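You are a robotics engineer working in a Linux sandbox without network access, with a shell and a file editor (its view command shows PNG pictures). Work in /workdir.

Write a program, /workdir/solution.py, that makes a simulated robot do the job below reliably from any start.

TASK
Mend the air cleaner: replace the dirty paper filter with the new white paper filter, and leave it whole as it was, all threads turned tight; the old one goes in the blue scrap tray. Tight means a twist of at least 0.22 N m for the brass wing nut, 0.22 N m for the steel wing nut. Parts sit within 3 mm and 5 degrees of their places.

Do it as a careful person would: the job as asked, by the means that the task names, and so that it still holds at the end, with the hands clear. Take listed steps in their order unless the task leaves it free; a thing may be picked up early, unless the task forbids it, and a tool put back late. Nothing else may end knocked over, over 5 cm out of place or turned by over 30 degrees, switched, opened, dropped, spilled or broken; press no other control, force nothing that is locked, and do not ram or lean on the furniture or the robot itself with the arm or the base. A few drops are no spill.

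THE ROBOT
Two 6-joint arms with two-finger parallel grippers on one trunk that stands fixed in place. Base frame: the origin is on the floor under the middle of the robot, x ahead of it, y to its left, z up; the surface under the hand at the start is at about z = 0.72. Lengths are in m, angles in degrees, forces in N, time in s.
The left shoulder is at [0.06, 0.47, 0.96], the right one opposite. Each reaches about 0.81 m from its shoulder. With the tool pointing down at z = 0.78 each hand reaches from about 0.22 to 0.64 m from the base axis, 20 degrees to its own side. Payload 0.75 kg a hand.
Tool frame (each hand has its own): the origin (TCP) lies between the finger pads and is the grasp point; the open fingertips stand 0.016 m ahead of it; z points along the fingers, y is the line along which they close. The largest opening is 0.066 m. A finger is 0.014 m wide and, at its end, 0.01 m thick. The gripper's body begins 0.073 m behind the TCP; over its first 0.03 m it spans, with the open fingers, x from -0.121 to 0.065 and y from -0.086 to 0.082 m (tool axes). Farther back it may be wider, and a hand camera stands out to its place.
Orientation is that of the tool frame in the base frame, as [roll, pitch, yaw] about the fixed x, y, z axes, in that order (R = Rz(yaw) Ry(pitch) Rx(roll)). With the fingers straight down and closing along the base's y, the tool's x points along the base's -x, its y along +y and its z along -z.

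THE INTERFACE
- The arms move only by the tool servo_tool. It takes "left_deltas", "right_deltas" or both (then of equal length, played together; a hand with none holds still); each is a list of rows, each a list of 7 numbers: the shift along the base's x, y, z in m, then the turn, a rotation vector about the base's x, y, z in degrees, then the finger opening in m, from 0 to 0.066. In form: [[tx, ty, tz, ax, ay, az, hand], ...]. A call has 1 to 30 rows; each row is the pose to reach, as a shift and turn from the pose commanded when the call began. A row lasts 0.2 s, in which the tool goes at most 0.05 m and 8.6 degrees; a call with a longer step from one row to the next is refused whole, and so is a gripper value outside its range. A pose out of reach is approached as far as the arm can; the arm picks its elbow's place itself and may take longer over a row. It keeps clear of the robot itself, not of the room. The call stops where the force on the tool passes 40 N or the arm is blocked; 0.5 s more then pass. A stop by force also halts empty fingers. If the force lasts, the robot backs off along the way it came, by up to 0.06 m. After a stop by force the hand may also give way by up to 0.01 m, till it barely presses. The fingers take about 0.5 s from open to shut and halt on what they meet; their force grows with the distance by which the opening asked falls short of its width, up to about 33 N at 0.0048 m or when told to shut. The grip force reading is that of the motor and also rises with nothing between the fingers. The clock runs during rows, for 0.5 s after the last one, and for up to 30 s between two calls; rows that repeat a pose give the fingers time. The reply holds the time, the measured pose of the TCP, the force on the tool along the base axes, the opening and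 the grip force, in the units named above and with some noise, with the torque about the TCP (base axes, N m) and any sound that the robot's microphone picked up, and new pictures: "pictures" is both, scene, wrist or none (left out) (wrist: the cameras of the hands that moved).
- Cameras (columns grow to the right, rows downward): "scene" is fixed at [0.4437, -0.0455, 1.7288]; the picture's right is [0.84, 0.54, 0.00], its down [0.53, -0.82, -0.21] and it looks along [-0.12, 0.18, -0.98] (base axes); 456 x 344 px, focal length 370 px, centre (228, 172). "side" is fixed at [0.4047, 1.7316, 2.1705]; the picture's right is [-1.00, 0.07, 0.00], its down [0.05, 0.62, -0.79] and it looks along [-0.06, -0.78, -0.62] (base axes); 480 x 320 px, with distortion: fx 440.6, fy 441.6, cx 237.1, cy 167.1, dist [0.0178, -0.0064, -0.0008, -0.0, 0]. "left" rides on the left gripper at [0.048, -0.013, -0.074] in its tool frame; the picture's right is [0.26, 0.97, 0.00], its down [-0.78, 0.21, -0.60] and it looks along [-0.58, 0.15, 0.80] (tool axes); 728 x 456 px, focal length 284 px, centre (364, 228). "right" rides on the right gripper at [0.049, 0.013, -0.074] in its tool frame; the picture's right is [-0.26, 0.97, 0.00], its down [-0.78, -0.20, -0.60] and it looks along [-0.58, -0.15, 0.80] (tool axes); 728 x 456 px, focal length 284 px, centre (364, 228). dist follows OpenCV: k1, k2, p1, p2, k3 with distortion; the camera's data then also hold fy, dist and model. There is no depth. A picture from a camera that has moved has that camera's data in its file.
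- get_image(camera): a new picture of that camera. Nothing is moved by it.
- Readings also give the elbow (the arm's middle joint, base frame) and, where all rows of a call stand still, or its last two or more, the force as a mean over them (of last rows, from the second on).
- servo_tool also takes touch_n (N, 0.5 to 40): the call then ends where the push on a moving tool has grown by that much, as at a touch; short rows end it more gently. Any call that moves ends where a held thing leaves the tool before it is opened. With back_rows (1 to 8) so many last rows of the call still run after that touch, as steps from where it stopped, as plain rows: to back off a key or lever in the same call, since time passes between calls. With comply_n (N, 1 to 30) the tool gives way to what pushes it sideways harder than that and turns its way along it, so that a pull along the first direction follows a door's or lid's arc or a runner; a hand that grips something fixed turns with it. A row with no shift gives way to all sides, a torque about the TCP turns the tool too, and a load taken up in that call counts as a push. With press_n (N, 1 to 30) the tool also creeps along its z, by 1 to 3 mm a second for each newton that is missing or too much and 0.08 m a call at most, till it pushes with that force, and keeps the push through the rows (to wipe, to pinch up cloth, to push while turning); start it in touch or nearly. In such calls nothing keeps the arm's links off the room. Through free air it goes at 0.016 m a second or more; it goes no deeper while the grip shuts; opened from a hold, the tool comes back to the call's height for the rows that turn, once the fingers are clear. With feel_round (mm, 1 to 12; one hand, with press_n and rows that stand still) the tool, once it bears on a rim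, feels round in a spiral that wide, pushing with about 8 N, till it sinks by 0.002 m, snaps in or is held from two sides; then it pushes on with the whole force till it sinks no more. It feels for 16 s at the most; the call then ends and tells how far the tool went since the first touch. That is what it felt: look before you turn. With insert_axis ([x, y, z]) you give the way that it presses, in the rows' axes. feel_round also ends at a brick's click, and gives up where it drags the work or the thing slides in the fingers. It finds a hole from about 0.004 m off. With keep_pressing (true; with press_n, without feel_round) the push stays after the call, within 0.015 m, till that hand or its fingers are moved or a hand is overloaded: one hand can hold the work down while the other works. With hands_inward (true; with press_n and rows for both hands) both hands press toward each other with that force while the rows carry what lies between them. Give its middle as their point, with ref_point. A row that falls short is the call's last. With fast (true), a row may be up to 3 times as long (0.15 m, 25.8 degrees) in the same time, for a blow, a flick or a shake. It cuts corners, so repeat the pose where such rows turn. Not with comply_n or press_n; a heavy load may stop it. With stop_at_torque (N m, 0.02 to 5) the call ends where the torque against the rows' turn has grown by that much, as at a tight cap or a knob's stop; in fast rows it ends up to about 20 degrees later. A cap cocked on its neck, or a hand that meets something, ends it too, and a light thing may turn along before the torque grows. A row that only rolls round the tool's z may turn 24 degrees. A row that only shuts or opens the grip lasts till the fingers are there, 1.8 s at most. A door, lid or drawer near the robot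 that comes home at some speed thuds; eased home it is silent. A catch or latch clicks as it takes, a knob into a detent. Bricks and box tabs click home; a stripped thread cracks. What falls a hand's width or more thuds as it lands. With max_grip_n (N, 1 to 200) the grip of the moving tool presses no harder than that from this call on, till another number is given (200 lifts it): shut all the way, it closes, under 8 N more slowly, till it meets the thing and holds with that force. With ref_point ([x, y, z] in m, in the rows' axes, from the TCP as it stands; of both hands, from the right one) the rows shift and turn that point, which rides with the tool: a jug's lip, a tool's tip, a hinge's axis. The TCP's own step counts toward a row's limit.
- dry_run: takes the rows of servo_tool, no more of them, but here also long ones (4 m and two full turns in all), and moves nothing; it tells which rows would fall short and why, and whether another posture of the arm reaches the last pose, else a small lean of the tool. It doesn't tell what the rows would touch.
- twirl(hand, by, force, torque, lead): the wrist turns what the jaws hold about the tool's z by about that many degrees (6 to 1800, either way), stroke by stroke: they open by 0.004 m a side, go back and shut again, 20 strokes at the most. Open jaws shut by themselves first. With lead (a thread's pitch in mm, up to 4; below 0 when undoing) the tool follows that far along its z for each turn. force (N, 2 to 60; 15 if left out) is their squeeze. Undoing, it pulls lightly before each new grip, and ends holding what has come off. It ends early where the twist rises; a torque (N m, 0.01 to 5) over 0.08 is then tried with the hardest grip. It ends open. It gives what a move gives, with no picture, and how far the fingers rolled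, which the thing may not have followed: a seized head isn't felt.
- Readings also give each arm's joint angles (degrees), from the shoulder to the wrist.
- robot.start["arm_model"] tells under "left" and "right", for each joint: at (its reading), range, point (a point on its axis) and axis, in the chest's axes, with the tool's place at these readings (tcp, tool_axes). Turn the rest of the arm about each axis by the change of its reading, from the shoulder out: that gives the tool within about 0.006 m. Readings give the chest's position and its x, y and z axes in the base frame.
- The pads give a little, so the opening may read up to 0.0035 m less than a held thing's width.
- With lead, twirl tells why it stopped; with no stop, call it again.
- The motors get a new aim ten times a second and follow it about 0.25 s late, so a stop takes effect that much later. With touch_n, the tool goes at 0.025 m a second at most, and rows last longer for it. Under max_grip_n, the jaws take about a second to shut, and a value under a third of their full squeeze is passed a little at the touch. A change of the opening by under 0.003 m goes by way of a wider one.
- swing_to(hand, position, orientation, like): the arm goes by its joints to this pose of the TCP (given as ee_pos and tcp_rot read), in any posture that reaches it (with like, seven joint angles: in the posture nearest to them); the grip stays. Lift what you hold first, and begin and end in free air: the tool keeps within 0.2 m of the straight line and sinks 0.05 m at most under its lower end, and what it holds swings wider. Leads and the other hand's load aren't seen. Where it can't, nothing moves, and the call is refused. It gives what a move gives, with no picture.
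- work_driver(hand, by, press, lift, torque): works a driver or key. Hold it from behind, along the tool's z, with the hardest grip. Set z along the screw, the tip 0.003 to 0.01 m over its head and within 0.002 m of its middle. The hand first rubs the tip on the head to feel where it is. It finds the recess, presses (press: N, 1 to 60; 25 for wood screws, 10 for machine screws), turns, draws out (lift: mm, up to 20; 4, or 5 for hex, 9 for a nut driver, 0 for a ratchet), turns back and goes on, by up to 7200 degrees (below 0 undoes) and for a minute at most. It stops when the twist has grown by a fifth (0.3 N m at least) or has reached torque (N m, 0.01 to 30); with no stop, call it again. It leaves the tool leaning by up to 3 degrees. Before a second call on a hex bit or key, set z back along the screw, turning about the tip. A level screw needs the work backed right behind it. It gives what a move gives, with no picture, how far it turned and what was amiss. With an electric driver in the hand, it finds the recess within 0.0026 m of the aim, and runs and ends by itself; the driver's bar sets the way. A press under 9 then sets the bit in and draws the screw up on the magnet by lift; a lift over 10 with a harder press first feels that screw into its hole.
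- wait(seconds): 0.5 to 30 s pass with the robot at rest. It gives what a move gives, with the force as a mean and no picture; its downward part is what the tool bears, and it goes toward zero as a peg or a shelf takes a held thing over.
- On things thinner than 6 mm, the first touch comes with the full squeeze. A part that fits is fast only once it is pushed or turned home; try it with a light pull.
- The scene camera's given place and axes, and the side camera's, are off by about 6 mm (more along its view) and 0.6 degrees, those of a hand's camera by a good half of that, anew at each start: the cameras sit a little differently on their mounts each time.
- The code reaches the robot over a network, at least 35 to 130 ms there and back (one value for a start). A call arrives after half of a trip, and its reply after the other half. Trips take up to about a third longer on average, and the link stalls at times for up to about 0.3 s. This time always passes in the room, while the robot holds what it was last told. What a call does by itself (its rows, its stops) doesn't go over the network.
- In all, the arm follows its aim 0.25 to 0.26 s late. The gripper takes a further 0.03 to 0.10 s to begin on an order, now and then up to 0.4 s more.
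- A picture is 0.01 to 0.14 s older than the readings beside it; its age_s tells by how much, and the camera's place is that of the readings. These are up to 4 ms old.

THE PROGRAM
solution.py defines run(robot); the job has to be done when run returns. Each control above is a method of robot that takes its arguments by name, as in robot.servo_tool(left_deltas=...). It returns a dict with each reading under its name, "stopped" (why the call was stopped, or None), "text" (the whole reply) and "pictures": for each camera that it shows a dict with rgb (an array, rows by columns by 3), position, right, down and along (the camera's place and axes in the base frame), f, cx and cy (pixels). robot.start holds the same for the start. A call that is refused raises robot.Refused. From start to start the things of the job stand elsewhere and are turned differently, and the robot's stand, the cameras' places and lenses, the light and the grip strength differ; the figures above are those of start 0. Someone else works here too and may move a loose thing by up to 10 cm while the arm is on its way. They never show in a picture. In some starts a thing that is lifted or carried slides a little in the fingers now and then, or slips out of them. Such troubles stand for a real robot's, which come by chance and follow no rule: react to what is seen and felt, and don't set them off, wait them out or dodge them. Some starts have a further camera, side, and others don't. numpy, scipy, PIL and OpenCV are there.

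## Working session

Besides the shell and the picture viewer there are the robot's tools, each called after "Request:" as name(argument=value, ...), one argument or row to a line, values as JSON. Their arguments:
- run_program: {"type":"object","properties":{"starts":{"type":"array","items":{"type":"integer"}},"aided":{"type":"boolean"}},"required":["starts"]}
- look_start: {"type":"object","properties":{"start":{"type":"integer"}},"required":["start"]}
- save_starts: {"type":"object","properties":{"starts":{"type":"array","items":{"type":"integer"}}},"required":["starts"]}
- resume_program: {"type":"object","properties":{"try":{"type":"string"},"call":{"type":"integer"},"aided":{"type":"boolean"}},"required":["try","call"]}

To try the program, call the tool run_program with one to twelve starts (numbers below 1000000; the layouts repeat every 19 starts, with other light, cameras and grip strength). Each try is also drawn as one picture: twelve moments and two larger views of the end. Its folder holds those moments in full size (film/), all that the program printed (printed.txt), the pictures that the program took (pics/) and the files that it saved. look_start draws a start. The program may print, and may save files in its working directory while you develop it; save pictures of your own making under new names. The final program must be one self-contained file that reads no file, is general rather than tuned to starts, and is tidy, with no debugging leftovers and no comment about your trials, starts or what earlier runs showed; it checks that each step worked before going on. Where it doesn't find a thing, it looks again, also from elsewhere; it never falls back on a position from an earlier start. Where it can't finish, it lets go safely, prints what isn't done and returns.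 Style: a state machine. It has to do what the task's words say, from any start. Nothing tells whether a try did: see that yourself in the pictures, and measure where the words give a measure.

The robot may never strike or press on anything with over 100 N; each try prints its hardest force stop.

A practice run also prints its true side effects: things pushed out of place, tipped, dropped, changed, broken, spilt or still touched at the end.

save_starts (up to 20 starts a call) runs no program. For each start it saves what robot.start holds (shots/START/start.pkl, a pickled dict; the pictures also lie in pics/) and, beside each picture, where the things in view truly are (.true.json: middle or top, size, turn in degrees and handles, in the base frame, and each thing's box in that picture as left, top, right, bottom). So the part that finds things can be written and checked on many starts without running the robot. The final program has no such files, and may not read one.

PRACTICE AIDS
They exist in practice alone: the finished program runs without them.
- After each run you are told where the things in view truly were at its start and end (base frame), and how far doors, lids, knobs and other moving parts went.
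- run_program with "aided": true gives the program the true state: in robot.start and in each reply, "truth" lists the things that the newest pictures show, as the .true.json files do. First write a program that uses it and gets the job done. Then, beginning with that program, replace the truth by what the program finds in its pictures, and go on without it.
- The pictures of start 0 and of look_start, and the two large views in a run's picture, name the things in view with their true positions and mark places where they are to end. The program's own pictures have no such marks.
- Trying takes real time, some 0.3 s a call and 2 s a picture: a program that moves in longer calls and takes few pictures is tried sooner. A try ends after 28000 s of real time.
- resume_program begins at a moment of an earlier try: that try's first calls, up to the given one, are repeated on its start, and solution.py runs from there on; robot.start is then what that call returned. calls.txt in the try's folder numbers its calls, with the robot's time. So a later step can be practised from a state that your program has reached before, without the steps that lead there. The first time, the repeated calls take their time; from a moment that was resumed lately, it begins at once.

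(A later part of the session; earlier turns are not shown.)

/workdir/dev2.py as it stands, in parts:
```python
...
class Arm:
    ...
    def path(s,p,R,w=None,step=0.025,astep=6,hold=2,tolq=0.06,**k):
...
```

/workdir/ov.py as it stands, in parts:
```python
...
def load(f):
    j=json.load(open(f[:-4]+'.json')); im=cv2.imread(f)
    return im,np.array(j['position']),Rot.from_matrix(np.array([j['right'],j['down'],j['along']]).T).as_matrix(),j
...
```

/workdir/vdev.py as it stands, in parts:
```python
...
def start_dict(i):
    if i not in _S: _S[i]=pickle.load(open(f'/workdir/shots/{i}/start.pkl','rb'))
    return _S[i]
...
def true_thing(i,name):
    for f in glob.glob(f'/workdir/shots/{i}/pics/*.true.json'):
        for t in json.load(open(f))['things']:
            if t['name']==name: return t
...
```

```bash
cd /workdir; ls; ls src runs; wc -l src/* *.py
```

```text
cal_c.py
cal_f.py
dev2.py
devlib.py
fin.py
id1.py
id2.py
id3.py
kin.py
mont.py
ov.py
pics
runs
shots
show.py
solution.py
src
start0
tmp
vdev.py
runs:
002_start0
003_start0
004_start4
005_start4
006_start4
007_start14
007_start17
007_start4
007_start9
008_start4
009_start4

src:
a_base.py
b_view.py
c_fingers.py
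   70 src/a_base.py
  204 src/b_view.py
   45 src/c_fingers.py
   37 cal_c.py
   47 cal_f.py
  101 dev2.py
   42 devlib.py
    9 fin.py
   24 id1.py
   31 id2.py
   16 id3.py
   33 kin.py
   27 mont.py
   16 ov.py
   12 show.py
  111 solution.py
   97 vdev.py
  922 total
```

```bash
cd /workdir; cat src/a_base.py src/b_view.py src/c_fingers.py
```

```text
import cv2
import numpy as np
from scipy.spatial.transform import Rotation

UP = np.array([0.0, 0.0, 1.0])


# ---------------------------------------------------------------- geometry

def turn(vector):
    """Rotation matrix of a rotation vector in radians."""
    return cv2.Rodrigues(np.asarray(vector, float))[0]


def turn_vector(matrix):
    return Rotation.from_matrix(matrix).as_rotvec()


def about_z(degrees):
    return turn(UP * np.radians(degrees))


def unit(v):
    return v / np.maximum(np.linalg.norm(v, axis=-1, keepdims=True), 1e-12)


def wrap(angle, period=360.0):
    return (angle + period / 2) % period - period / 2


def bearing(v):
    return float(np.degrees(np.arctan2(v[1], v[0])))


def angle_between(a, b):
    return float(np.degrees(np.arccos(np.clip(unit(a) @ unit(b), -1, 1))))


def tilt_onto(a, b):
    """The smallest rotation that takes direction a to direction b."""
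    return turn(unit(np.cross(a, b)) * np.radians(angle_between(a, b)))


class Pose:
    def __init__(self, pos=(0, 0, 0), rot=None):
        self.pos = np.array(pos, float)
        self.rot = np.eye(3) if rot is None else np.array(rot, float)

    def __matmul__(self, other):
        return Pose(self.at(other.pos), self.rot @ other.rot)

    def at(self, points):
        return np.asarray(points, float) @ self.rot.T + self.pos

    def inverse(self):
        return Pose(-self.pos @ self.rot, self.rot.T)

    def shifted(self, step):
        return Pose(self.pos + step, self.rot)

    def turned(self, rot, pivot):
        return Pose(pivot + rot @ (self.pos - pivot), rot @ self.rot)

    @property
    def axis(self):
        return self.rot[:, 2]

    @property
    def yaw(self):
        return bearing(self.rot[:, 0])


# ---------------------------------------------------------------- pictures

class View:
    """A picture with its camera's pose. `blind` marks pixels covered by the robot's own fingers."""

    def __init__(self, picture):
        self.rgb = np.ascontiguousarray(picture["rgb"][:, :, :3]).astype(np.uint8)
        axes = np.array([picture["right"], picture["down"], picture["along"]], float).T
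        self.camera = Pose(picture["position"], Rotation.from_matrix(axes).as_matrix())
        self.focal = np.array([picture["f"], picture.get("fy", picture["f"])], float)
        self.centre = np.array([picture["cx"], picture["cy"]], float) - 0.5
        self.soft = cv2.GaussianBlur(self.rgb.astype(np.float32), (0, 0), 0.7)
        self.blind = np.zeros(self.rgb.shape[:2], np.uint8)
        self._slopes = {}

    def project(self, points):
        local = (points - self.camera.pos) @ self.camera.rot
        return local[..., :2] / np.maximum(local[..., 2:], 1e-3) * self.focal + self.centre

    def on_level(self, pixel, z):
        """Where the ray through a pixel meets the level plane at height z."""
        ray = self.camera.rot @ np.append((np.asarray(pixel) - self.centre) / self.focal, 1.0)
        return self.camera.pos + ray * (z - self.camera.pos[2]) / ray[2]

    def clear(self, pixels, margin=3):
        rows, cols = self.blind.shape
        x, y = np.round(pixels[..., 0]).astype(int), np.round(pixels[..., 1]).astype(int)
        inside = (x >= margin) & (x < cols - margin) & (y >= margin) & (y < rows - margin)
        return inside & (self.blind[np.clip(y, 0, rows - 1), np.clip(x, 0, cols - 1)] == 0)

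    def sample(self, pixels, image=None):
        """Values at a two-dimensional array of pixels."""
        return cv2.remap(self.soft if image is None else image, pixels.astype(np.float32), None,
                         cv2.INTER_LINEAR, borderMode=cv2.BORDER_REPLICATE)

    def edge_field(self, blur):
        """Edge directions as doubled-angle vectors, of length near 1 at any clear edge."""
        if blur not in self._slopes:
            tone = cv2.GaussianBlur(np.log(self.soft + 30), (0, 0), 0.6)
            gx, gy = (cv2.Sobel(tone, cv2.CV_32F, *d, scale=1 / 8) for d in ((1, 0), (0, 1)))
            field = np.dstack([(gx * gx - gy * gy).mean(2), 2 * (gx * gy).mean(2)])
            size = np.linalg.norm(field, axis=2, keepdims=True)
            field = field / (size + 0.06 ** 2) * (self.blind == 0)[:, :, None]
            self._slopes[blur] = cv2.GaussianBlur(field.astype(np.float32), (0, 0), blur)
        return self._slopes[blur]


class Outline:
    """Sample points on a thing's edges, in its own frame, with their directions and part names."""

    def __init__(self, eye):
        self.eye = eye
        self.points, self.along, self.parts = np.zeros((0, 3)), np.zeros((0, 3)), np.zeros(0, object)
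        self.shown = np.zeros(0, bool)

    def add(self, part, points, along, shown=True):
        self.points = np.vstack([self.points, points])
        self.along = np.vstack([self.along, unit(np.broadcast_to(along, points.shape))])
        self.parts = np.append(self.parts, [part] * len(points))
        self.shown = np.append(self.shown, np.broadcast_to(shown, len(points)))

    def line(self, part, a, b, count, shown=True):
        a, b = np.asarray(a, float), np.asarray(b, float)
        self.add(part, a + (b - a) * ((np.arange(count) + 0.5) / count)[:, None], b - a, shown)

    def ring(self, part, radius, z, count, half=0):
        """A level circle; half=1 keeps the half toward the eye, half=-1 the other."""
        a = np.arange(count) * 2 * np.pi / count
        out = np.column_stack([np.cos(a), np.sin(a), 0 * a])
        self.add(part, out * radius + UP * z, np.cross(UP, out), half * (out @ self.eye - radius) >= 0)

    def flanks(self, part, radius, low, high, count):
        """The two straight sides of an upright cylinder as the eye sees them."""
        distance = np.hypot(*self.eye[:2])
        spread = np.arccos(min(1.0, radius / max(distance, 1e-6)))
        for a in np.arctan2(self.eye[1], self.eye[0]) + np.array([-spread, spread]):
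            foot = radius * np.array([np.cos(a), np.sin(a), 0])
            self.line(part, foot + UP * low, foot + UP * high, count, distance > radius * 1.1)

    def hide_behind(self, radius, low, high, pose=None):
        """Drops the points that an upright cylinder (in the given pose) hides."""
        back = Pose() if pose is None else pose.inverse()
        points, eye = back.at(self.points), back.at(self.eye)
        ray = eye - points
        rise = np.where(np.abs(ray[:, 2]) < 1e-9, 1e-9, ray[:, 2])
        ends = np.sort(np.clip((np.array([[low + 3e-4], [high - 3e-4]]) - points[:, 2]) / rise, 0, 1), axis=0)
        nearest = -(points[:, :2] * ray[:, :2]).sum(1) / np.maximum((ray[:, :2] ** 2).sum(1), 1e-12)
        t = np.clip(nearest, ends[0], ends[1])
        gap = np.linalg.norm(points[:, :2] + t[:, None] * ray[:, :2], axis=1)
        slack = np.where(t * np.linalg.norm(ray, axis=1) > 0.008, 0.0012, -0.0003)
        self.shown &= ~((ends[1] > ends[0]) & (gap < radius + slack))


def trace(view, shape, pose, parts=None):
    """A shape's visible edge points in the base frame, their directions, and their part names."""
    outline = shape(pose.inverse().at(view.camera.pos))
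    keep = outline.shown if parts is None else outline.shown & np.isin(outline.parts, parts)
    return pose.at(outline.points[keep]), outline.along[keep] @ pose.rot.T, outline.parts[keep]


def picture_normals(view, points, along):
    pixels = view.project(points)
    tangent = unit(view.project(points + along * 1e-4) - pixels)
    return pixels, tangent[..., ::-1] * [1, -1]


def nearest_edges(view, pixels, normals, reach):
    """For each pixel, the distance along its normal to the best edge, and that edge's clearness."""
    t = np.arange(-reach - 1, reach + 1.01, 0.5)
    line = pixels[:, None] + t[None, :, None] * normals[:, None]
    side = (normals[:, ::-1] * [1, -1])[:, None]
    profile = sum(view.sample(line + side * s) for s in (-1.2, 0, 1.2)) / 3
    slope = np.linalg.norm(profile[:, 2:] - profile[:, :-2], axis=2)
    before, here, after = slope[:, :-2], slope[:, 1:-1], slope[:, 2:]
    strength = here / (profile[:, 2:-2].mean(2) + 30)
    score = ((here >= before) & (here > after) & view.clear(line[:, 2:-2], 1)) * strength / (strength + 0.1)
    k = np.argmax(score * np.exp(-0.5 * (t[2:-2] / (0.8 * reach)) ** 2), axis=1)
    pick = np.arange(len(k)), k
    bend = np.minimum(before[pick] - 2 * here[pick] + after[pick], -1e-6)
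    offset = t[2:-2][k] + 0.5 * np.clip(0.5 * (before[pick] - after[pick]) / bend, -1, 1)
    return offset, np.clip(score[pick] * 3 - 0.25, 0, 1)


def fit(view, shape, pose, pivot, shift_sd, turn_sd, reaches=(5, 3, 2, 2), parts=None, prior=None):
    """Moves a shape onto the picture's edges. The spreads (m, degrees; one value or one for each of
    the shape's own axes) say how far it may stray from the prior pose. Returns the pose and, for each
    part, the share of its points that lie on an edge."""
    prior = prior or pose
    spread = np.r_[np.broadcast_to(shift_sd, 3), np.radians(np.broadcast_to(turn_sd, 3))] + 1e-7
    support = {}
    for reach in reaches:
        points, along, names = trace(view, shape, pose, parts)
        pixels, normals = picture_normals(view, points, along)
        seen = view.clear(pixels)
        if seen.sum() < 6:
            return pose, {}
        points, pixels, normals, names = points[seen], pixels[seen], normals[seen], names[seen]
        offset, clearness = nearest_edges(view, pixels, normals, reach)
        arm = points - pose.at(pivot)
        motions = list(prior.rot.T) + [np.cross(axis, arm) for axis in prior.rot.T]
        slopes = np.column_stack([((view.project(points + m * 1e-5) - pixels) * normals).sum(1) * 1e5
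                                  for m in motions])
        strayed = np.r_[(pose.at(pivot) - prior.at(pivot)) @ prior.rot,
                        turn_vector(pose.rot @ prior.rot.T) @ prior.rot]
        step = np.zeros(6)
        for width in np.geomspace(reach, max(0.6, reach / 4), 5):
            weight = clearness / (1 + ((offset - slopes @ step) / width) ** 2) ** 2
            step = np.linalg.solve((slopes.T * weight) @ slopes + np.diag(spread ** -2.0),
                                   (slopes.T * weight) @ offset - strayed / spread ** 2)
        pose = pose.turned(turn(prior.rot @ step[3:]), pose.at(pivot)).shifted(prior.rot @ step[:3])
        good = (np.abs(offset - slopes @ step) < 1.0) & (clearness > 0.2)
        support = {name: float(good[names == name].mean()) for name in set(names)}
        support["all"] = float(good.mean())
    return pose, support


def agreement(view, points, along, blur):
    """How well sets of edge points (sets, points, 3) lie along the picture's edges, one score a set."""
    pixels, normals = picture_normals(view, points, along)
    doubled = np.stack([normals[..., 0] ** 2 - normals[..., 1] ** 2, 2 * normals[..., 0] * normals[..., 1]], -1)
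    field = np.concatenate([view.sample(pixels[i:i + 20000], view.edge_field(blur))
                            for i in range(0, len(pixels), 20000)])
    return ((field * doubled).sum(-1) * view.clear(pixels, 0)).mean(1)


def grid(*axes):
    return np.stack(np.meshgrid(*axes, indexing="ij"), -1).reshape(-1, len(axes))


def span(half, step):
    count = int(np.ceil(half / step))
    return np.arange(-count, count + 1) * step


def best_shifts(view, shape, pose, shifts, parts=None, blur=1.5):
    """The shape at each of the shifts, best first, with its score."""
    points, along, _ = trace(view, shape, pose, parts)
    if len(points) == 0:
        return shifts, np.zeros(len(shifts))
    scores = agreement(view, points[None] + shifts[:, None], along[None], blur)
    order = np.argsort(-scores)
    return shifts[order], scores[order]


def sight_shifts(view, point, across, depth, depth_step=0.004):
    """A grid of shifts across and along the line of sight to a point, about two pixels apart."""
    sight = point - view.camera.pos
    step = 2.0 * np.linalg.norm(sight) / view.focal[0]
    axes = tilt_onto(view.camera.axis, sight) @ view.camera.rot
    return grid(span(across, step), span(across, step), span(depth, depth_step)) @ axes.T


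def best_turn(view, shape, pose, pivot, degrees, parts, blur=1.5):
    """The pose, turned about the pivot by up to so many degrees, in which the parts fit best."""
    points, along, _ = trace(view, shape, pose, parts)
    if len(points) == 0:
        return pose
    centre = pose.at(pivot)
    vectors = np.radians(grid(span(degrees, 0.7), span(degrees, 0.7), span(degrees, 1.5))) @ pose.rot.T
    turns = Rotation.from_rotvec(vectors).as_matrix().transpose(0, 2, 1)
    scores = agreement(view, (points - centre) @ turns + centre, along @ turns, blur)
    return pose.turned(turns[np.argmax(scores)].T, centre)


# ---------------------------------------------------------------- the robot's own fingers

TIP_Z = 0.0163
TIP_NEAR_X, TIP_FAR_X = 0.0072, -0.0026


def finger_edges(opening):
    def shape(eye):
        outline = Outline(eye)
        for side in (-1, 1):
            near = np.array([TIP_NEAR_X, side * opening / 2, TIP_Z])
            far = np.array([TIP_FAR_X, side * opening / 2, TIP_Z])
            outline.line("tip", 0.9 * near + 0.1 * far, 0.1 * near + 0.9 * far, 8)
            back = np.array([-0.361, side * 0.1, -1])
            outline.line("far", far + back * 0.002, far + back * 0.04, 16)
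            near, back = near + [0, side * 0.0021, 0], np.array([0.2045, side * 0.429, -1])
            outline.line("outer", near + back * 0.002, near + back * 0.028, 16)
        return outline
    return shape


def finger_mask(view, tool, opening):
    """The pixels that the fingers cover, with a small margin."""
    mask = np.zeros(view.blind.shape, np.uint8)
    for side in (-1, 1):
        corners = np.array([[TIP_NEAR_X, 0, TIP_Z], [TIP_FAR_X, 0, TIP_Z], [TIP_NEAR_X, 0.0021, TIP_Z],
                            [-0.0315, 0.008, -0.064], [0.012, 0, -0.02], [0.0146, 0.0176, -0.02],
                            [0.022, 0.004, -0.025], [0.024, 0.035, -0.032], [0.02, 0.06, -0.05],
                            [0.01, 0.0, -0.06], [0.0, 0.06, -0.06]])
        pixels = view.project(tool.at((corners + [0, opening / 2, 0]) * [1, side, 1]))
        for piece in (pixels[[0, 1, 2, 3, 4, 5, 9]], pixels[3:]):
            cv2.fillConvexPoly(mask, cv2.convexHull(np.clip(piece, -4000, 4000).astype(np.int32)), 1)
    return cv2.dilate(mask, np.ones((5, 5), np.uint8))


def find_fingers(view, tool, opening):
    """Where the fingers show in a hand camera's picture, as the pose of the tool; None if unclear."""
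    shape = finger_edges(opening)
    shifts, _ = best_shifts(view, shape, tool, sight_shifts(view, tool.at([0, 0, 0.012]), 0.012, 0.018, 0.0015),
                            blur=1.0)
    eye = tool.inverse().at(view.camera.pos)
    pose, support = fit(view, shape, tool.shifted(shifts[0]), eye, 0.005, 0.3)
    return pose if support and min(support.values()) > 0.55 else None
```

```bash
cd /workdir; cat dev2.py; cat vdev.py; cat cal_c.py; cat show.py mont.py ov.py
```

```text
import numpy as np, pickle, cv2, os
from scipy.spatial.transform import Rotation as Rot
J6=[0,1,3,4,5,6]
def rv2m(v): return Rot.from_rotvec(v).as_matrix()
def m2rv(R): return Rot.from_matrix(R).as_rotvec()
def Rm(rpy): return Rot.from_euler('xyz', rpy, degrees=True).as_matrix()
def Rz(a): return rv2m([0,0,np.radians(a)])
def down(yaw=0.0,lean=0.0):
    return Rz(yaw) @ rv2m([0,-np.radians(lean),0]) @ np.diag([-1.,1.,-1.])
class Kin:
    def __init__(s,start,h):
        m=start['arm_model'][h]
        s.at=np.radians(m['at'])[J6]
        s.pt=np.array(m['point'])[J6]+np.array(start['chest position'])
        s.ax=np.array(m['axis'])[J6]; s.ax/=np.linalg.norm(s.ax,axis=1)[:,None]
        s.tcp=np.array(m['tcp'])+np.array(start['chest position'])
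        s.R=Rot.from_matrix(np.array(m['tool_axes']).T).as_matrix()
    def fk(s,q):
        R=np.eye(3); t=np.zeros(3); A=[];P=[]
        for i in range(6):
            A.append(R@s.ax[i]); P.append(R@s.pt[i]+t)
            Ri=rv2m(s.ax[i]*(q[i]-s.at[i]))
            t=R@(s.pt[i]-Ri@s.pt[i])+t; R=R@Ri
        p=R@s.tcp+t
        A=np.array(A);P=np.array(P)
        return p,R@s.R,np.vstack([np.cross(A,p-P).T,A.T])
    def ik(s,p,R,q,n=50):
        q=np.array(q,float)
        for i in range(n):
            p0,R0,J=s.fk(q)
            e=np.r_[p-p0,m2rv(R@R0.T)]
            if np.linalg.norm(e)<1e-6: break
            dq=np.linalg.solve(J.T@J+1e-6*np.eye(6),J.T@e)
            q+=dq*min(1,0.3/np.abs(dq).max())
        return q,np.linalg.norm(e)
DEAD=np.radians([0.12,1.0,0.4,0.18,0.2,0.15])
SAG=np.radians([0,0.1,-0.8,0,0.2,0])
class Arm:
    def __init__(s,d,h,model):
        s.d=d; s.h=h; s.K=Kin(model,h); s.e=np.zeros(6); s.w=0.066
        s.sh=s.K.pt[1]
    def pose(s): return np.array(s.d.last[s.h+'_ee_pos']), Rm(s.d.last[s.h+'_tcp_rot'])
    def q(s): return s.K.ik(*s.pose(),np.radians(s.d.last[s.h+'_joint angles'])[J6])[0]
    def az(s,p): return np.degrees(np.arctan2(p[1]-s.sh[1],p[0]-s.sh[0]))
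    def servo(s,rows,**k):
        k.setdefault('pictures','none')
        return s.d.call('servo_tool',**{s.h+'_deltas':[[float(x) for x in r] for r in rows]},**k)
    def path(s,p,R,w=None,step=0.025,astep=6,hold=2,tolq=0.06,**k):
        if w is not None: s.w=w
        p0,R0=s.pose(); q=s.q(); rv=m2rv(R@R0.T)
        n=int(min(30-hold,max(1,np.ceil(np.linalg.norm(p-p0)/step),np.ceil(np.degrees(np.linalg.norm(rv))/astep))))
        qc0=q+SAG+s.e; pc0,Rc0,_=s.K.fk(qc0); e=s.e.copy(); rows=[]; qa=q.copy(); qi=q
        for i in range(1,n+1):
            qi,res=s.K.ik(p0+(p-p0)*i/n,rv2m(rv*i/n)@R0,qi)
            go=np.abs(qi-qa)>np.radians(tolq)
            e=np.where(go,np.sign(qi-qa)*DEAD,e*0.8); qa=np.where(go,qi,qa)
            pc,Rc,_=s.K.fk(qa+SAG+e)
            rows.append([*(pc-pc0),*np.degrees(m2rv(Rc@Rc0.T)),s.w])
        o=s.servo(rows+[rows[-1]]*hold,**k)
        q1=s.q()
        moved=np.abs(q1-q)>np.radians(0.15)
        s.e=np.where(moved,e,np.clip(e+qa-q1,-DEAD*0.999,DEAD*0.999))
        return o
    def goto(s,p,R,tol=0.0008,atol=0.4,it=5,**k):
        p=np.array(p,float)
        for i in range(it):
            o=s.path(p,R,**k)
            p1,R1=s.pose(); ep=p1-p; er=np.degrees(m2rv(R1@R.T))
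            if s.d.verbose: print('   goto',len(s.d.log)-1,np.round(ep*1000,1),np.round(er,1),o['stopped'] or '')
            if (np.linalg.norm(ep)<tol and np.linalg.norm(er)<atol) or o['stopped']: break
        return o
    def grip(s,w,hold=2,**k):
        s.w=w; o=s.servo([[0,0,0,0,0,0,w]]*(1+hold),**k); s.show('grip'); return o
    def roll(s,ang,dz=0,astep=15,**k):
        z=s.pose()[1][:,2]; n=int(np.ceil(abs(ang)/astep))
        return s.servo([[0,0,dz*i/n,*(z*ang*i/n),s.w] for i in range(1,n+1)],**k)
    def show(s,tag=''):
        o=s.d.last;h=s.h
        print(len(s.d.log)-1,tag,o[h+'_ee_pos'],o[h+'_tcp_rot'],'F',o[h+'_contact_force'],'M',o[h+'_moment'],'w',o[h+'_width'],o[h+'_gripper_force'],'j7',o[h+'_joint angles'][6],o['stopped'] or '', s.d.extra)
class Dev:
    def __init__(s, robot, start=0):
        s.r=robot; s.last=dict(robot.start); s.log=[('start',{},robot.start)]; s.verbose=True; s.extra=''
        model=robot.start if 'arm_model' in robot.start else pickle.load(open(f'/workdir/shots/{start}/start.pkl','rb'))
        s.L=Arm(s,'left',model); s.R=Arm(s,'right',model)
    def call(s,name,**k):
        o=getattr(s.r,name)(**k)
        s.log.append((name,k,{a:b for a,b in o.items() if a!='pictures'}))
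        if 'left_ee_pos' in o:
            s.last={**s.last,**o}
            s.extra=' | '.join(l for l in o['text'].split('\n') if not l.startswith(('left_','right_','time_s','chest','left joints','right joints')))
        return o
    def pic(s,c,*names):
        o=s.call('get_image',camera=c)
        for t in o.get('truth',[]):
            if any(n in t['name'] for n in names): print('     truth',t['name'],t.get('centre'),t.get('yaw'),t.get('tilt'),t.get('size'),t.get('foot_top_z'))
        return o
    def save(s):
        pickle.dump(s.log,open('log.pkl','wb'))
def truth(o,name):
    for t in o['truth']:
        if t['name']==name: return t
import json,glob,pickle,re,os
from mont import *
from ov import gam
exec(open('/workdir/src/a_base.py').read()); exec(open('/workdir/src/b_view.py').read())
np.set_printoptions(precision=4,suppress=True,linewidth=170)
def loadpic(f):
    j=json.load(open(f[:-4]+'.json')); j['rgb']=cv2.imread(f)[:,:,::-1].copy(); return j
def startof(run): return int(re.search(r'start(\d+)',run).group(1))
def nominal_mount(h):
    Ms=[]
    for i in range(19):
        s=pickle.load(open(f'/workdir/shots/{i}/start.pkl','rb'))
        T=Pose(s[h+'_ee_pos'],Rotation.from_euler('xyz',s[h+'_tcp_rot'],degrees=True).as_matrix())
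        Ms.append(T.inverse()@View(s['pictures'][h]).camera)
    return Pose(np.mean([m.pos for m in Ms],0),Rotation.from_matrix([m.rot for m in Ms]).mean().as_matrix()),Ms
def draw(view,items,box=None,sc=2,g=0.7):
    im=gam(view.rgb[:,:,::-1],g).copy()
    im[view.blind>0]=(im[view.blind>0]*0.75+np.array([50,0,0])).astype(np.uint8)
    x0,y0,x1,y1=box or (0,0,im.shape[1],im.shape[0])
    im=cv2.resize(im[y0:y1,x0:x1],None,fx=sc,fy=sc,interpolation=cv2.INTER_CUBIC)
    for (shape,pose),col in zip(items,[(0,0,255),(0,255,0),(255,0,255),(255,255,0)]*3):
        P,_,_=trace(view,shape,pose)
        for u in view.project(P):
            if np.abs(u).max()<5000: cv2.circle(im,(int((u[0]-x0+.5)*sc*16-8),int((u[1]-y0+.5)*sc*16-8)),16,col,-1,cv2.LINE_AA,4)
    return im
def bundle(obs,shapef,g0,names,pivot,sd_t,sd_r,rounds=(3,2,2),gsd=0.01):
    """obs: list of dict(view,pose,prior,key,args). Poses with the same key are shared."""
    from scipy.optimize import least_squares
    from scipy.sparse import lil_matrix
    g=dict(g0)
    for reach in rounds:
        C=[]
        for o in obs:
            v=o['view']; eye=o['pose'].inverse().at(v.camera.pos); ol=shapef(g,*o['args'])(eye)
            px,nr=picture_normals(v,o['pose'].at(ol.points),ol.along@o['pose'].rot.T)
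            k=np.where(ol.shown&v.clear(px))[0]
            off,cl=nearest_edges(v,px[k],nr[k],reach)
            C.append((k,px[k]+off[:,None]*nr[k],nr[k],np.sqrt(cl),eye,ol.parts[k]))
        keys=sorted(set(o['key'] for o in obs)); ng=len(names)
        def unpack(x):
            gg=dict(g); 
            for i,n in enumerate(names): gg[n]=g[n]+x[i]
            ps=[]
            for o in obs:
                d=x[ng+6*keys.index(o['key']):][:6]; P=o['pose']
                ps.append(P.turned(turn(d[3:]),P.at(pivot)).shifted(d[:3]))
            return gg,ps
        def res(x):
            gg,ps=unpack(x); r=[]
            for o,P,(k,t,nr,w,eye,_) in zip(obs,ps,C):
                ol=shapef(gg,*o['args'])(eye)
                r.append(((o['view'].project(P.at(ol.points[k]))-t)*nr).sum(1)*w)
                r.append(0.3*np.r_[(P.at(pivot)-o['prior'].at(pivot))/sd_t,np.degrees(turn_vector(P.rot@o['prior'].rot.T))/sd_r])
            return np.concatenate(r+[x[:ng]/gsd*0.1])
        n=sum(len(c[0])+6 for c in C)+ng; S=lil_matrix((n,ng+6*len(keys))); S[:,:ng]=1; a=0
        for o,c in zip(obs,C):
            b=ng+6*keys.index(o['key']); S[a:a+len(c[0])+6,b:b+6]=1; a+=len(c[0])+6
        from scipy.optimize._numdiff import approx_derivative,group_columns
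        S=S.tocsr(); grp=group_columns(S)
        jac=lambda x:approx_derivative(res,x,abs_step=1e-6,method='2-point',sparsity=(S,grp)).toarray()
        x=np.zeros(S.shape[1])
        for it in range(5):
            r=res(x); J=jac(x); w=1/(1+(r/(0.3*reach))**2)
            x-=np.linalg.solve((J.T*w)@J+1e-6*np.eye(len(x)),(J.T*w)@r)
        g,ps=unpack(x); r=res(x)
        for o,P in zip(obs,ps): o['pose']=P
        a=0; st={}
        for c in C:
            for p,e,w in zip(c[5],r[a:],c[3]): 
                if w>0.4: st.setdefault(p,[]).append(e/w)
            a+=len(c[0])+6
        print({n:round(float(g[n]),5) for n in names}); print({p:(len(e),round(float(np.median(e)),2),round(float(np.median(np.abs(e))),2)) for p,e in st.items()})
    return g
_S={}
def start_dict(i):
    if i not in _S: _S[i]=pickle.load(open(f'/workdir/shots/{i}/start.pkl','rb'))
    return _S[i]
def tool_of(s,h): return Pose(s[h+'_ee_pos'],Rotation.from_euler('xyz',s[h+'_tcp_rot'],degrees=True).as_matrix())
def mount_of(s,h): return tool_of(s,h).inverse()@View(s['pictures'][h]).camera
exec(open('/workdir/src/c_fingers.py').read())
_M={}
def true_mount(i,h):
    if (i,h) not in _M:
        s=start_dict(i); v=View(s['pictures'][h]); T=tool_of(s,h)
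        F=find_fingers(v,T,s[h+'_width']); _M[i,h]=(mount_of(s,h),F.inverse()@v.camera)
    return _M[i,h]
def hand_view(f,w=0.066):
    h='left' if f.endswith('left.png') else 'right'
    given,true=true_mount(startof(f),h); v=View(loadpic(f))
    v.tool=v.camera@given.inverse(); v.camera=v.tool@true; v.blind=finger_mask(v,v.tool,w); v.name=f
    return v
def true_thing(i,name):
    for f in glob.glob(f'/workdir/shots/{i}/pics/*.true.json'):
        for t in json.load(open(f))['things']:
            if t['name']==name: return t
def true_site(i):
    t=true_thing(i,'air cleaner base'); return Pose([*t['centre'][:2],0.72],about_z(t['yaw']))
from vdev import *
def cleaner(g):
    def shape(eye):
        o=Outline(eye)
        c=np.array([[1,1],[-1,1],[-1,-1],[1,-1]])*[0.08,0.06]
        for a,b in zip(c,np.roll(c,-1,0)):
            out=unit(np.array([b[1]-a[1],a[0]-b[0]])); z=0 if (eye[:2]-a)@out>0 else g['zp']
            o.line('plate' if z else 'plate0',[*a,z],[*b,z],20)
        o.ring('flange',g['rf'],g['zf'],60)
        o.ring('top',g['rc'],g['zc'],70)
        o.flanks('side',g['rs'],0.085,0.14,10)
        o.ring('knob',g['rk'],0.168,40)
        o.ring('knobfoot',g['rk'],g['zc'],40,1)
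        o.hide_behind(g['rf'],g['zf']-0.006,g['zf']); o.hide_behind(g['rc'],g['zf'],g['zc']); o.hide_behind(g['rk'],g['zc'],0.168)
        return o
    return shape
g=dict(zp=0.008,rf=0.044,zf=0.068,rc=0.037,rs=0.037,zc=0.152,rk=0.019)
def locate(v,shape,prior):
    piv=np.array([0,0,0.16])
    S,sc=best_shifts(v,shape,prior,sight_shifts(v,prior.at(piv),0.02,0.02),['top','knob'])
    P,_=fit(v,shape,prior.shifted(S[0]),piv,0.01,0.01,parts=['top','knob'],reaches=(4,3))
    P=best_turn(v,shape,P,piv,7,['plate','plate0','flange','side'])
    return fit(v,shape,P,piv,0.01,4)
if __name__=='__main__':
  obs=[]
  for run in sorted(glob.glob('runs/007*')):
    i=startof(run); h='left' if i in(4,9) else 'right'
    for f in sorted(glob.glob(f'{run}/pics/*_{h}.png'))[1:11]:
        v=hand_view(f); P,sup=locate(v,cleaner(g),true_site(i))
        obs.append(dict(view=v,pose=P,prior=true_site(i),key=f,args=(),sup=sup))
  print([round(o['sup'].get('all',0),2) for o in obs])
  g=bundle(obs,cleaner,g,list(g),np.array([0,0,0.16]),0.01,4,rounds=(5,4,3,2,2))
  for o in obs:
    v=o['view']; P,sup=locate(v,cleaner(g),o['prior']); o['pose']=P
    true_tool=o['prior']@P.inverse()@v.tool
    print(v.name[9:],round(sup['all'],2),v.tool.pos,'err',np.round((true_tool.pos-v.tool.pos)*1000,1),np.round(np.degrees(turn_vector(true_tool.rot@v.tool.rot.T)),1))
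  cv2.imwrite('tmp/a.png',mont([draw(o['view'],[(cleaner(g),o['pose'])],(200,0,540,330),1.3) for o in obs[:10:2]+obs[21:30:3]],4))
import sys,glob
from mont import *
from ov import gam
run=sys.argv[1]; pat=sys.argv[2]; cols=int(sys.argv[3]); 
box=list(map(int,sys.argv[4].split(','))) if len(sys.argv)>4 else [0,0,728,456]
sc=float(sys.argv[5]) if len(sys.argv)>5 else 1
sl=sys.argv[6] if len(sys.argv)>6 else '1:'
d=glob.glob(f'runs/{run}*')[0]
fs=sorted(glob.glob(f'{d}/pics/*{pat}.png'))
fs=eval(f'fs[{sl}]') if ':' in sl else [fs[int(i)] for i in sl.split(',')]
ims=[cv2.resize(gam(cv2.imread(f),0.75)[box[1]:box[3],box[0]:box[2]],None,fx=sc,fy=sc,interpolation=cv2.INTER_CUBIC if sc>1 else cv2.INTER_AREA) for f in fs]
cv2.imwrite('tmp/a.png',mont(ims,cols,[f.split('/')[-1][:-4] for f in fs]))
import cv2, numpy as np, sys
def mont(ims, cols, labels=None):
    h=max(i.shape[0] for i in ims); w=max(i.shape[1] for i in ims)
    rows=(len(ims)+cols-1)//cols
    M=np.zeros((rows*h,cols*w,3),np.uint8)
    for k,im in enumerate(ims):
        r,c=divmod(k,cols)
        M[r*h:r*h+im.shape[0],c*w:c*w+im.shape[1]]=im
        if labels: cv2.putText(M,str(labels[k]),(c*w+4,r*h+16),cv2.FONT_HERSHEY_SIMPLEX,0.55,(0,255,255),2)
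    return M
def plot(series, size=(520,170), title='', line=True):
    """series: list of (x,y,color)"""
    W,H=size; im=np.full((H,W,3),255,np.uint8)
    xs=np.concatenate([np.asarray(s[0],float) for s in series]); ys=np.concatenate([np.asarray(s[1],float) for s in series])
    x0,x1,y0,y1=xs.min(),xs.max()+1e-9,ys.min(),ys.max()+1e-9
    f=lambda x,y:(int(45+(x-x0)/(x1-x0)*(W-55)),int(H-18-(y-y0)/(y1-y0)*(H-30)))
    if y0<0<y1: cv2.line(im,f(x0,0),f(x1,0),(200,200,200))
    if x0<0<x1: cv2.line(im,f(0,y0),f(0,y1),(200,200,200))
    for x,y,c in series:
        P=[f(a,b) for a,b in zip(x,y)]
        for i,p in enumerate(P):
            cv2.circle(im,p,2,c,-1)
            if line and i: cv2.line(im,P[i-1],p,c,1)
    t=lambda s,p:cv2.putText(im,s,p,cv2.FONT_HERSHEY_SIMPLEX,0.38,(0,0,0),1)
    t('%.3g'%y1,(1,14));t('%.3g'%y0,(1,H-18));t('%.3g'%x0,(40,H-4));t('%.3g'%x1,(W-45,H-4));t(title,(W//2-30,H-4))
    cv2.rectangle(im,(0,0),(W-1,H-1),(0,0,0))
    return im
import json,cv2,numpy as np
from kin import *
def load(f):
    j=json.load(open(f[:-4]+'.json')); im=cv2.imread(f)
    return im,np.array(j['position']),Rot.from_matrix(np.array([j['right'],j['down'],j['along']]).T).as_matrix(),j
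def proj(P,p,R,j):
    X=(np.atleast_2d(P)-p)@R
    return X[:,:2]/X[:,2:]*j['f']+[j['cx'],j['cy']]
def circ(c,r,n=60):
    a=np.linspace(0,2*np.pi,n); return np.array(c)+np.c_[r*np.cos(a),r*np.sin(a),0*a]
def crop(im,x0,y0,x1,y1,s):
    o=cv2.resize(im[y0:y1,x0:x1],None,fx=s,fy=s,interpolation=cv2.INTER_CUBIC)
    for x in range((x0+19)//20*20,x1,20): cv2.putText(o,str(x),(int((x-x0+.5)*s),12),0,0.4,(0,255,0),1); cv2.line(o,(int((x-x0+.5)*s),0),(int((x-x0+.5)*s),18),(0,255,0))
    for y in range((y0+19)//20*20,y1,20): cv2.putText(o,str(y),(0,int((y-y0+.5)*s)-2),0,0.4,(0,255,0),1); cv2.line(o,(0,int((y-y0+.5)*s)),(18,int((y-y0+.5)*s)),(0,255,0))
    return o
def gam(im,g=0.6): return (255*(im/255.)**g).astype(np.uint8)
```

View /workdir/start0/pics/000_scene.png

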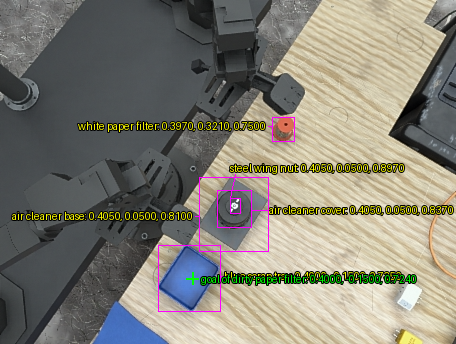

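View /workdir/start0/pics/000_left.png

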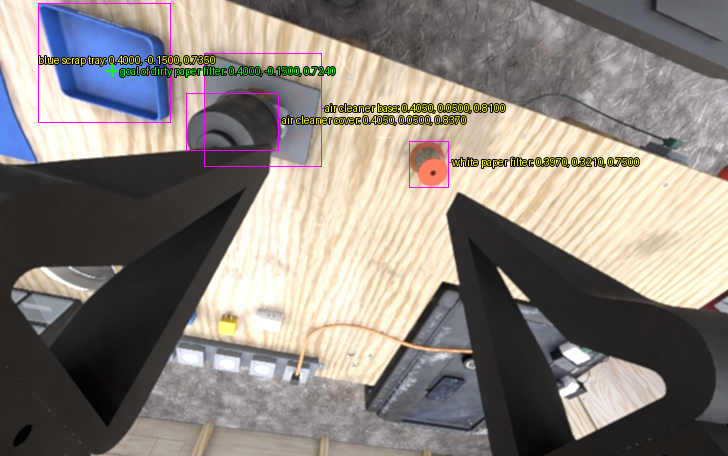

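```bash
cd /workdir; python3 -c "
from vdev import *
for i in range(19):
    f=true_thing(i,'white paper filter'); b=true_thing(i,'air cleaner base'); t=true_thing(i,'blue scrap tray'); s=start_dict(i)
    print(i,b['centre'],b['yaw'],'F',f and f['centre'],f and f['size'],'T',t and t['centre'],t and t['yaw'], list(s['pictures']), s['pictures']['scene']['position'])
print(json.load(open('shots/0/pics/000_scene.true.json')) if os.path.exists('shots/0/pics/000_scene.true.json') else os.listdir('shots/0/pics'))
print(start_dict(0)['arm_model'])
"
```

```text
0 [0.405, 0.05, 0.81] -90.0 F [0.397, 0.321, 0.75] [0.058, 0.058, 0.06] T [0.4, -0.15, 0.735] -90.0 ['scene', 'right', 'left', 'side'] [ 0.4437 -0.0455  1.7288]
1 [0.255, 0.15, 0.81] -90.0 F [0.279, 0.331, 0.75] [0.058, 0.058, 0.06] T None None ['scene', 'right', 'left', 'side'] [-0.0268 -0.112   1.8042]
2 [0.305, 0.1, 0.81] -90.0 F [0.438, 0.138, 0.75] [0.058, 0.058, 0.06] T [0.3, -0.1, 0.735] -90.0 ['scene', 'right', 'left', 'side'] [ 0.1305 -0.096   1.6505]
3 [0.305, 0.1, 0.81] -90.0 F [0.433, 0.262, 0.75] [0.058, 0.058, 0.06] T [0.3, -0.1, 0.735] -90.0 ['scene', 'right', 'left', 'side'] [-0.0639 -0.1794  1.9623]
4 [0.355, 0.05, 0.81] -90.0 F [0.35, 0.269, 0.75] [0.058, 0.058, 0.06] T [0.35, -0.15, 0.735] -90.0 ['scene', 'right', 'left', 'side'] [0.0777 0.0749 1.7094]
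5 [0.355, 0.15, 0.81] -90.0 F [0.347, 0.319, 0.75] [0.058, 0.058, 0.06] T [0.35, -0.05, 0.735] -90.0 ['scene', 'right', 'left', 'side'] [0.0507 0.0556 1.6681]
6 [0.405, -0.05, 0.81] -90.0 F [0.361, 0.213, 0.75] [0.058, 0.058, 0.06] T [0.4, -0.25, 0.735] -90.0 ['scene', 'right', 'left', 'side'] [0.5721 0.1112 1.6887]
7 [0.355, 0.05, 0.81] -90.0 F [0.375, 0.199, 0.75] [0.058, 0.058, 0.06] T [0.35, -0.15, 0.735] -90.0 ['scene', 'right', 'left', 'side'] [ 0.0002 -0.1354  1.6575]
8 [0.305, 0.1, 0.81] -90.0 F [0.318, 0.277, 0.75] [0.058, 0.058, 0.06] T [0.3, -0.1, 0.735] -90.0 ['scene', 'right', 'left', 'side'] [0.018 0.144 1.7  ]
9 [0.405, 0.15, 0.81] -90.0 F [0.396, 0.347, 0.75] [0.058, 0.058, 0.06] T [0.4, -0.05, 0.735] -90.0 ['scene', 'right', 'left', 'side'] [0.0665 0.1808 1.6861]
10 [0.305, 0.1, 0.81] -90.0 F [0.428, 0.299, 0.75] [0.058, 0.058, 0.06] T [0.3, -0.1, 0.735] -90.0 ['scene', 'right', 'left', 'side'] [ 0.0724 -0.0559  1.6834]
11 [0.355, 0.05, 0.81] -90.0 F [0.324, 0.256, 0.75] [0.058, 0.058, 0.06] T [0.35, -0.15, 0.735] -90.0 ['scene', 'right', 'left', 'side'] [0.1071 0.2169 1.697 ]
12 [0.355, 0.05, 0.81] -90.0 F [0.493, 0.135, 0.75] [0.058, 0.058, 0.06] T [0.35, -0.15, 0.735] -90.0 ['scene', 'right', 'left', 'side'] [ 0.5387 -0.1737  1.9737]
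13 [0.428, -0.067, 0.81] -45.0 F [0.363, 0.135, 0.75] [0.058, 0.058, 0.06] T None None ['scene', 'right', 'left', 'side'] [ 0.4694 -0.3323  1.6887]
14 [0.455, -0.05, 0.81] -90.0 F [0.472, 0.217, 0.75] [0.058, 0.058, 0.06] T [0.45, -0.25, 0.735] -90.0 ['scene', 'right', 'left', 'side'] [0.2625 0.191  1.711 ]
15 [0.455, 0.1, 0.81] -90.0 F [0.438, 0.326, 0.75] [0.058, 0.058, 0.06] T [0.45, -0.1, 0.735] -90.0 ['scene', 'right', 'left', 'side'] [0.5836 0.2783 1.6752]
16 [0.355, 0.05, 0.81] -90.0 F [0.405, 0.198, 0.75] [0.058, 0.058, 0.06] T [0.35, -0.15, 0.735] -90.0 ['scene', 'right', 'left', 'side'] [ 0.0746 -0.0783  1.6651]
17 [0.405, 0.0, 0.81] -90.0 F [0.339, 0.23, 0.75] [0.058, 0.058, 0.06] T [0.4, -0.2, 0.735] -90.0 ['scene', 'right', 'left', 'side'] [0.4446 0.2054 1.7016]
18 [0.405, -0.05, 0.81] -90.0 F [0.534, 0.111, 0.75] [0.058, 0.058, 0.06] T [0.4, -0.25, 0.735] -90.0 ['scene', 'right', 'left', 'side'] [ 0.1935 -0.1293  1.6666]
{'time_s': 0.0, 'things': [{'name': 'white paper filter', 'centre': [0.397, 0.321, 0.75], 'size': [0.058, 0.058, 0.06], 'yaw': -51.0, 'tilt': 0, 'foot_top_z': [0.72, 0.78], 'box': [272, 117, 294, 141]}, {'name': 'air cleaner cover', 'centre': [0.405, 0.05, 0.837], 'size': [0.081, 0.081, 0.102], 'yaw': -90.0, 'tilt': 0, 'foot_top_z': [0.786, 0.888], 'box': [217, 190, 251, 227]}, {'name': 'steel wing nut', 'centre': [0.405, 0.05, 0.897], 'size': [0.037, 0.015, 0.018], 'yaw': -90.0, 'tilt': 0, 'foot_top_z': [0.888, 0.906], 'box': [230, 198, 240, 213]}, {'name': 'scrap', 'top': [0.4, -0.15, 0.724], 'size': [0.124, 0.104], 'yaw': -90.0}, {'name': 'air cleaner base', 'centre': [0.405, 0.05, 0.81], 'size': [0.16, 0.12, 0.181], 'yaw': -90.0, 'tilt': 0, 'foot_top_z': [0.72, 0.901], 'box': [199, 177, 268, 251]}, {'name': 'blue scrap tray', 'centre':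 [0.4, -0.15, 0.735], 'size': [0.13, 0.11, 0.03], 'yaw': -90.0, 'tilt': 0, 'foot_top_z': [0.72, 0.75], 'box': [158, 245, 220, 311]}]}
{'left': {'at': [49.67, 4.17, 0.0, 76.56, -0.05, 99.92, 49.54], 'range': [[-175.0, 175.0], [-104.0, 70.0], [0.0, 0.0], [2.0, 178.0], [-175.0, 175.0], [-105.0, 126.0], [-175.0, 175.0]], 'point': [[0.06, 0.47, -0.0481], [0.06, 0.47, 0.0], [0.06, 0.47, 0.0], [0.1125, 0.4081, 0.2949], [0.2403, 0.2576, 0.3271], [0.3042, 0.1824, 0.3432], [0.3035, 0.1834, 0.2385]], 'axis': [[0.0, 0.0, -1.0], [0.7623, 0.6472, 0.0], [0.0, 0.0, 0.0], [0.7623, 0.6472, 0.0], [-0.6387, 0.7524, -0.1612], [0.7623, 0.6473, 0.0008], [0.0067, -0.0092, 0.9999]], 'slides': [False, False, False, False, False, False, False], 'tcp': [0.3029, 0.1842, 0.1435], 'tool_axes': [[-1.0, 0.0014, 0.0059], [0.0015, 1.0, 0.0092], [-0.0059, 0.0092, -0.9999]]}, 'right': {'at': [61.59, 25.67, 0.0, 51.17, 0.04, 103.99, 61.5], 'range': [[-175.0, 175.0], [-104.0, 70.0], [0.0, 0.0], [2.0, 178.0], [-175.0, 175.0], [-105.0, 126.0], [-175.0, 175.0]], 'point': [[0.06, -0.47, -0.048], [0.06, -0.47, 0.0], [0.06, -0.47, 0.0], [0.1474, -0.3085, 0.2446], [0.24, -0.1372, 0.2901], [0.2863, -0.0515, 0.3129], [0.2856, -0.0528, 0.2082]], 'axis': [[0.0, 0.0, 1.0], [-0.8796, 0.4757, 0.0], [0.0, 0.0, 0.0], [-0.8796, 0.4757, 0.0], [0.4632, 0.8565, 0.2277], [-0.8797, 0.4756, 0.0007], [-0.0075, -0.0124, -0.9999]], 'slides': [False, False, False, False, False, False, False], 'tcp': [0.2849, -0.054, 0.1132], 'tool_axes': [[-1.0, -0.0009, 0.0067], [-0.001, 0.9999, -0.0124], [-0.0067, -0.0124, -0.9999]]}}
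```

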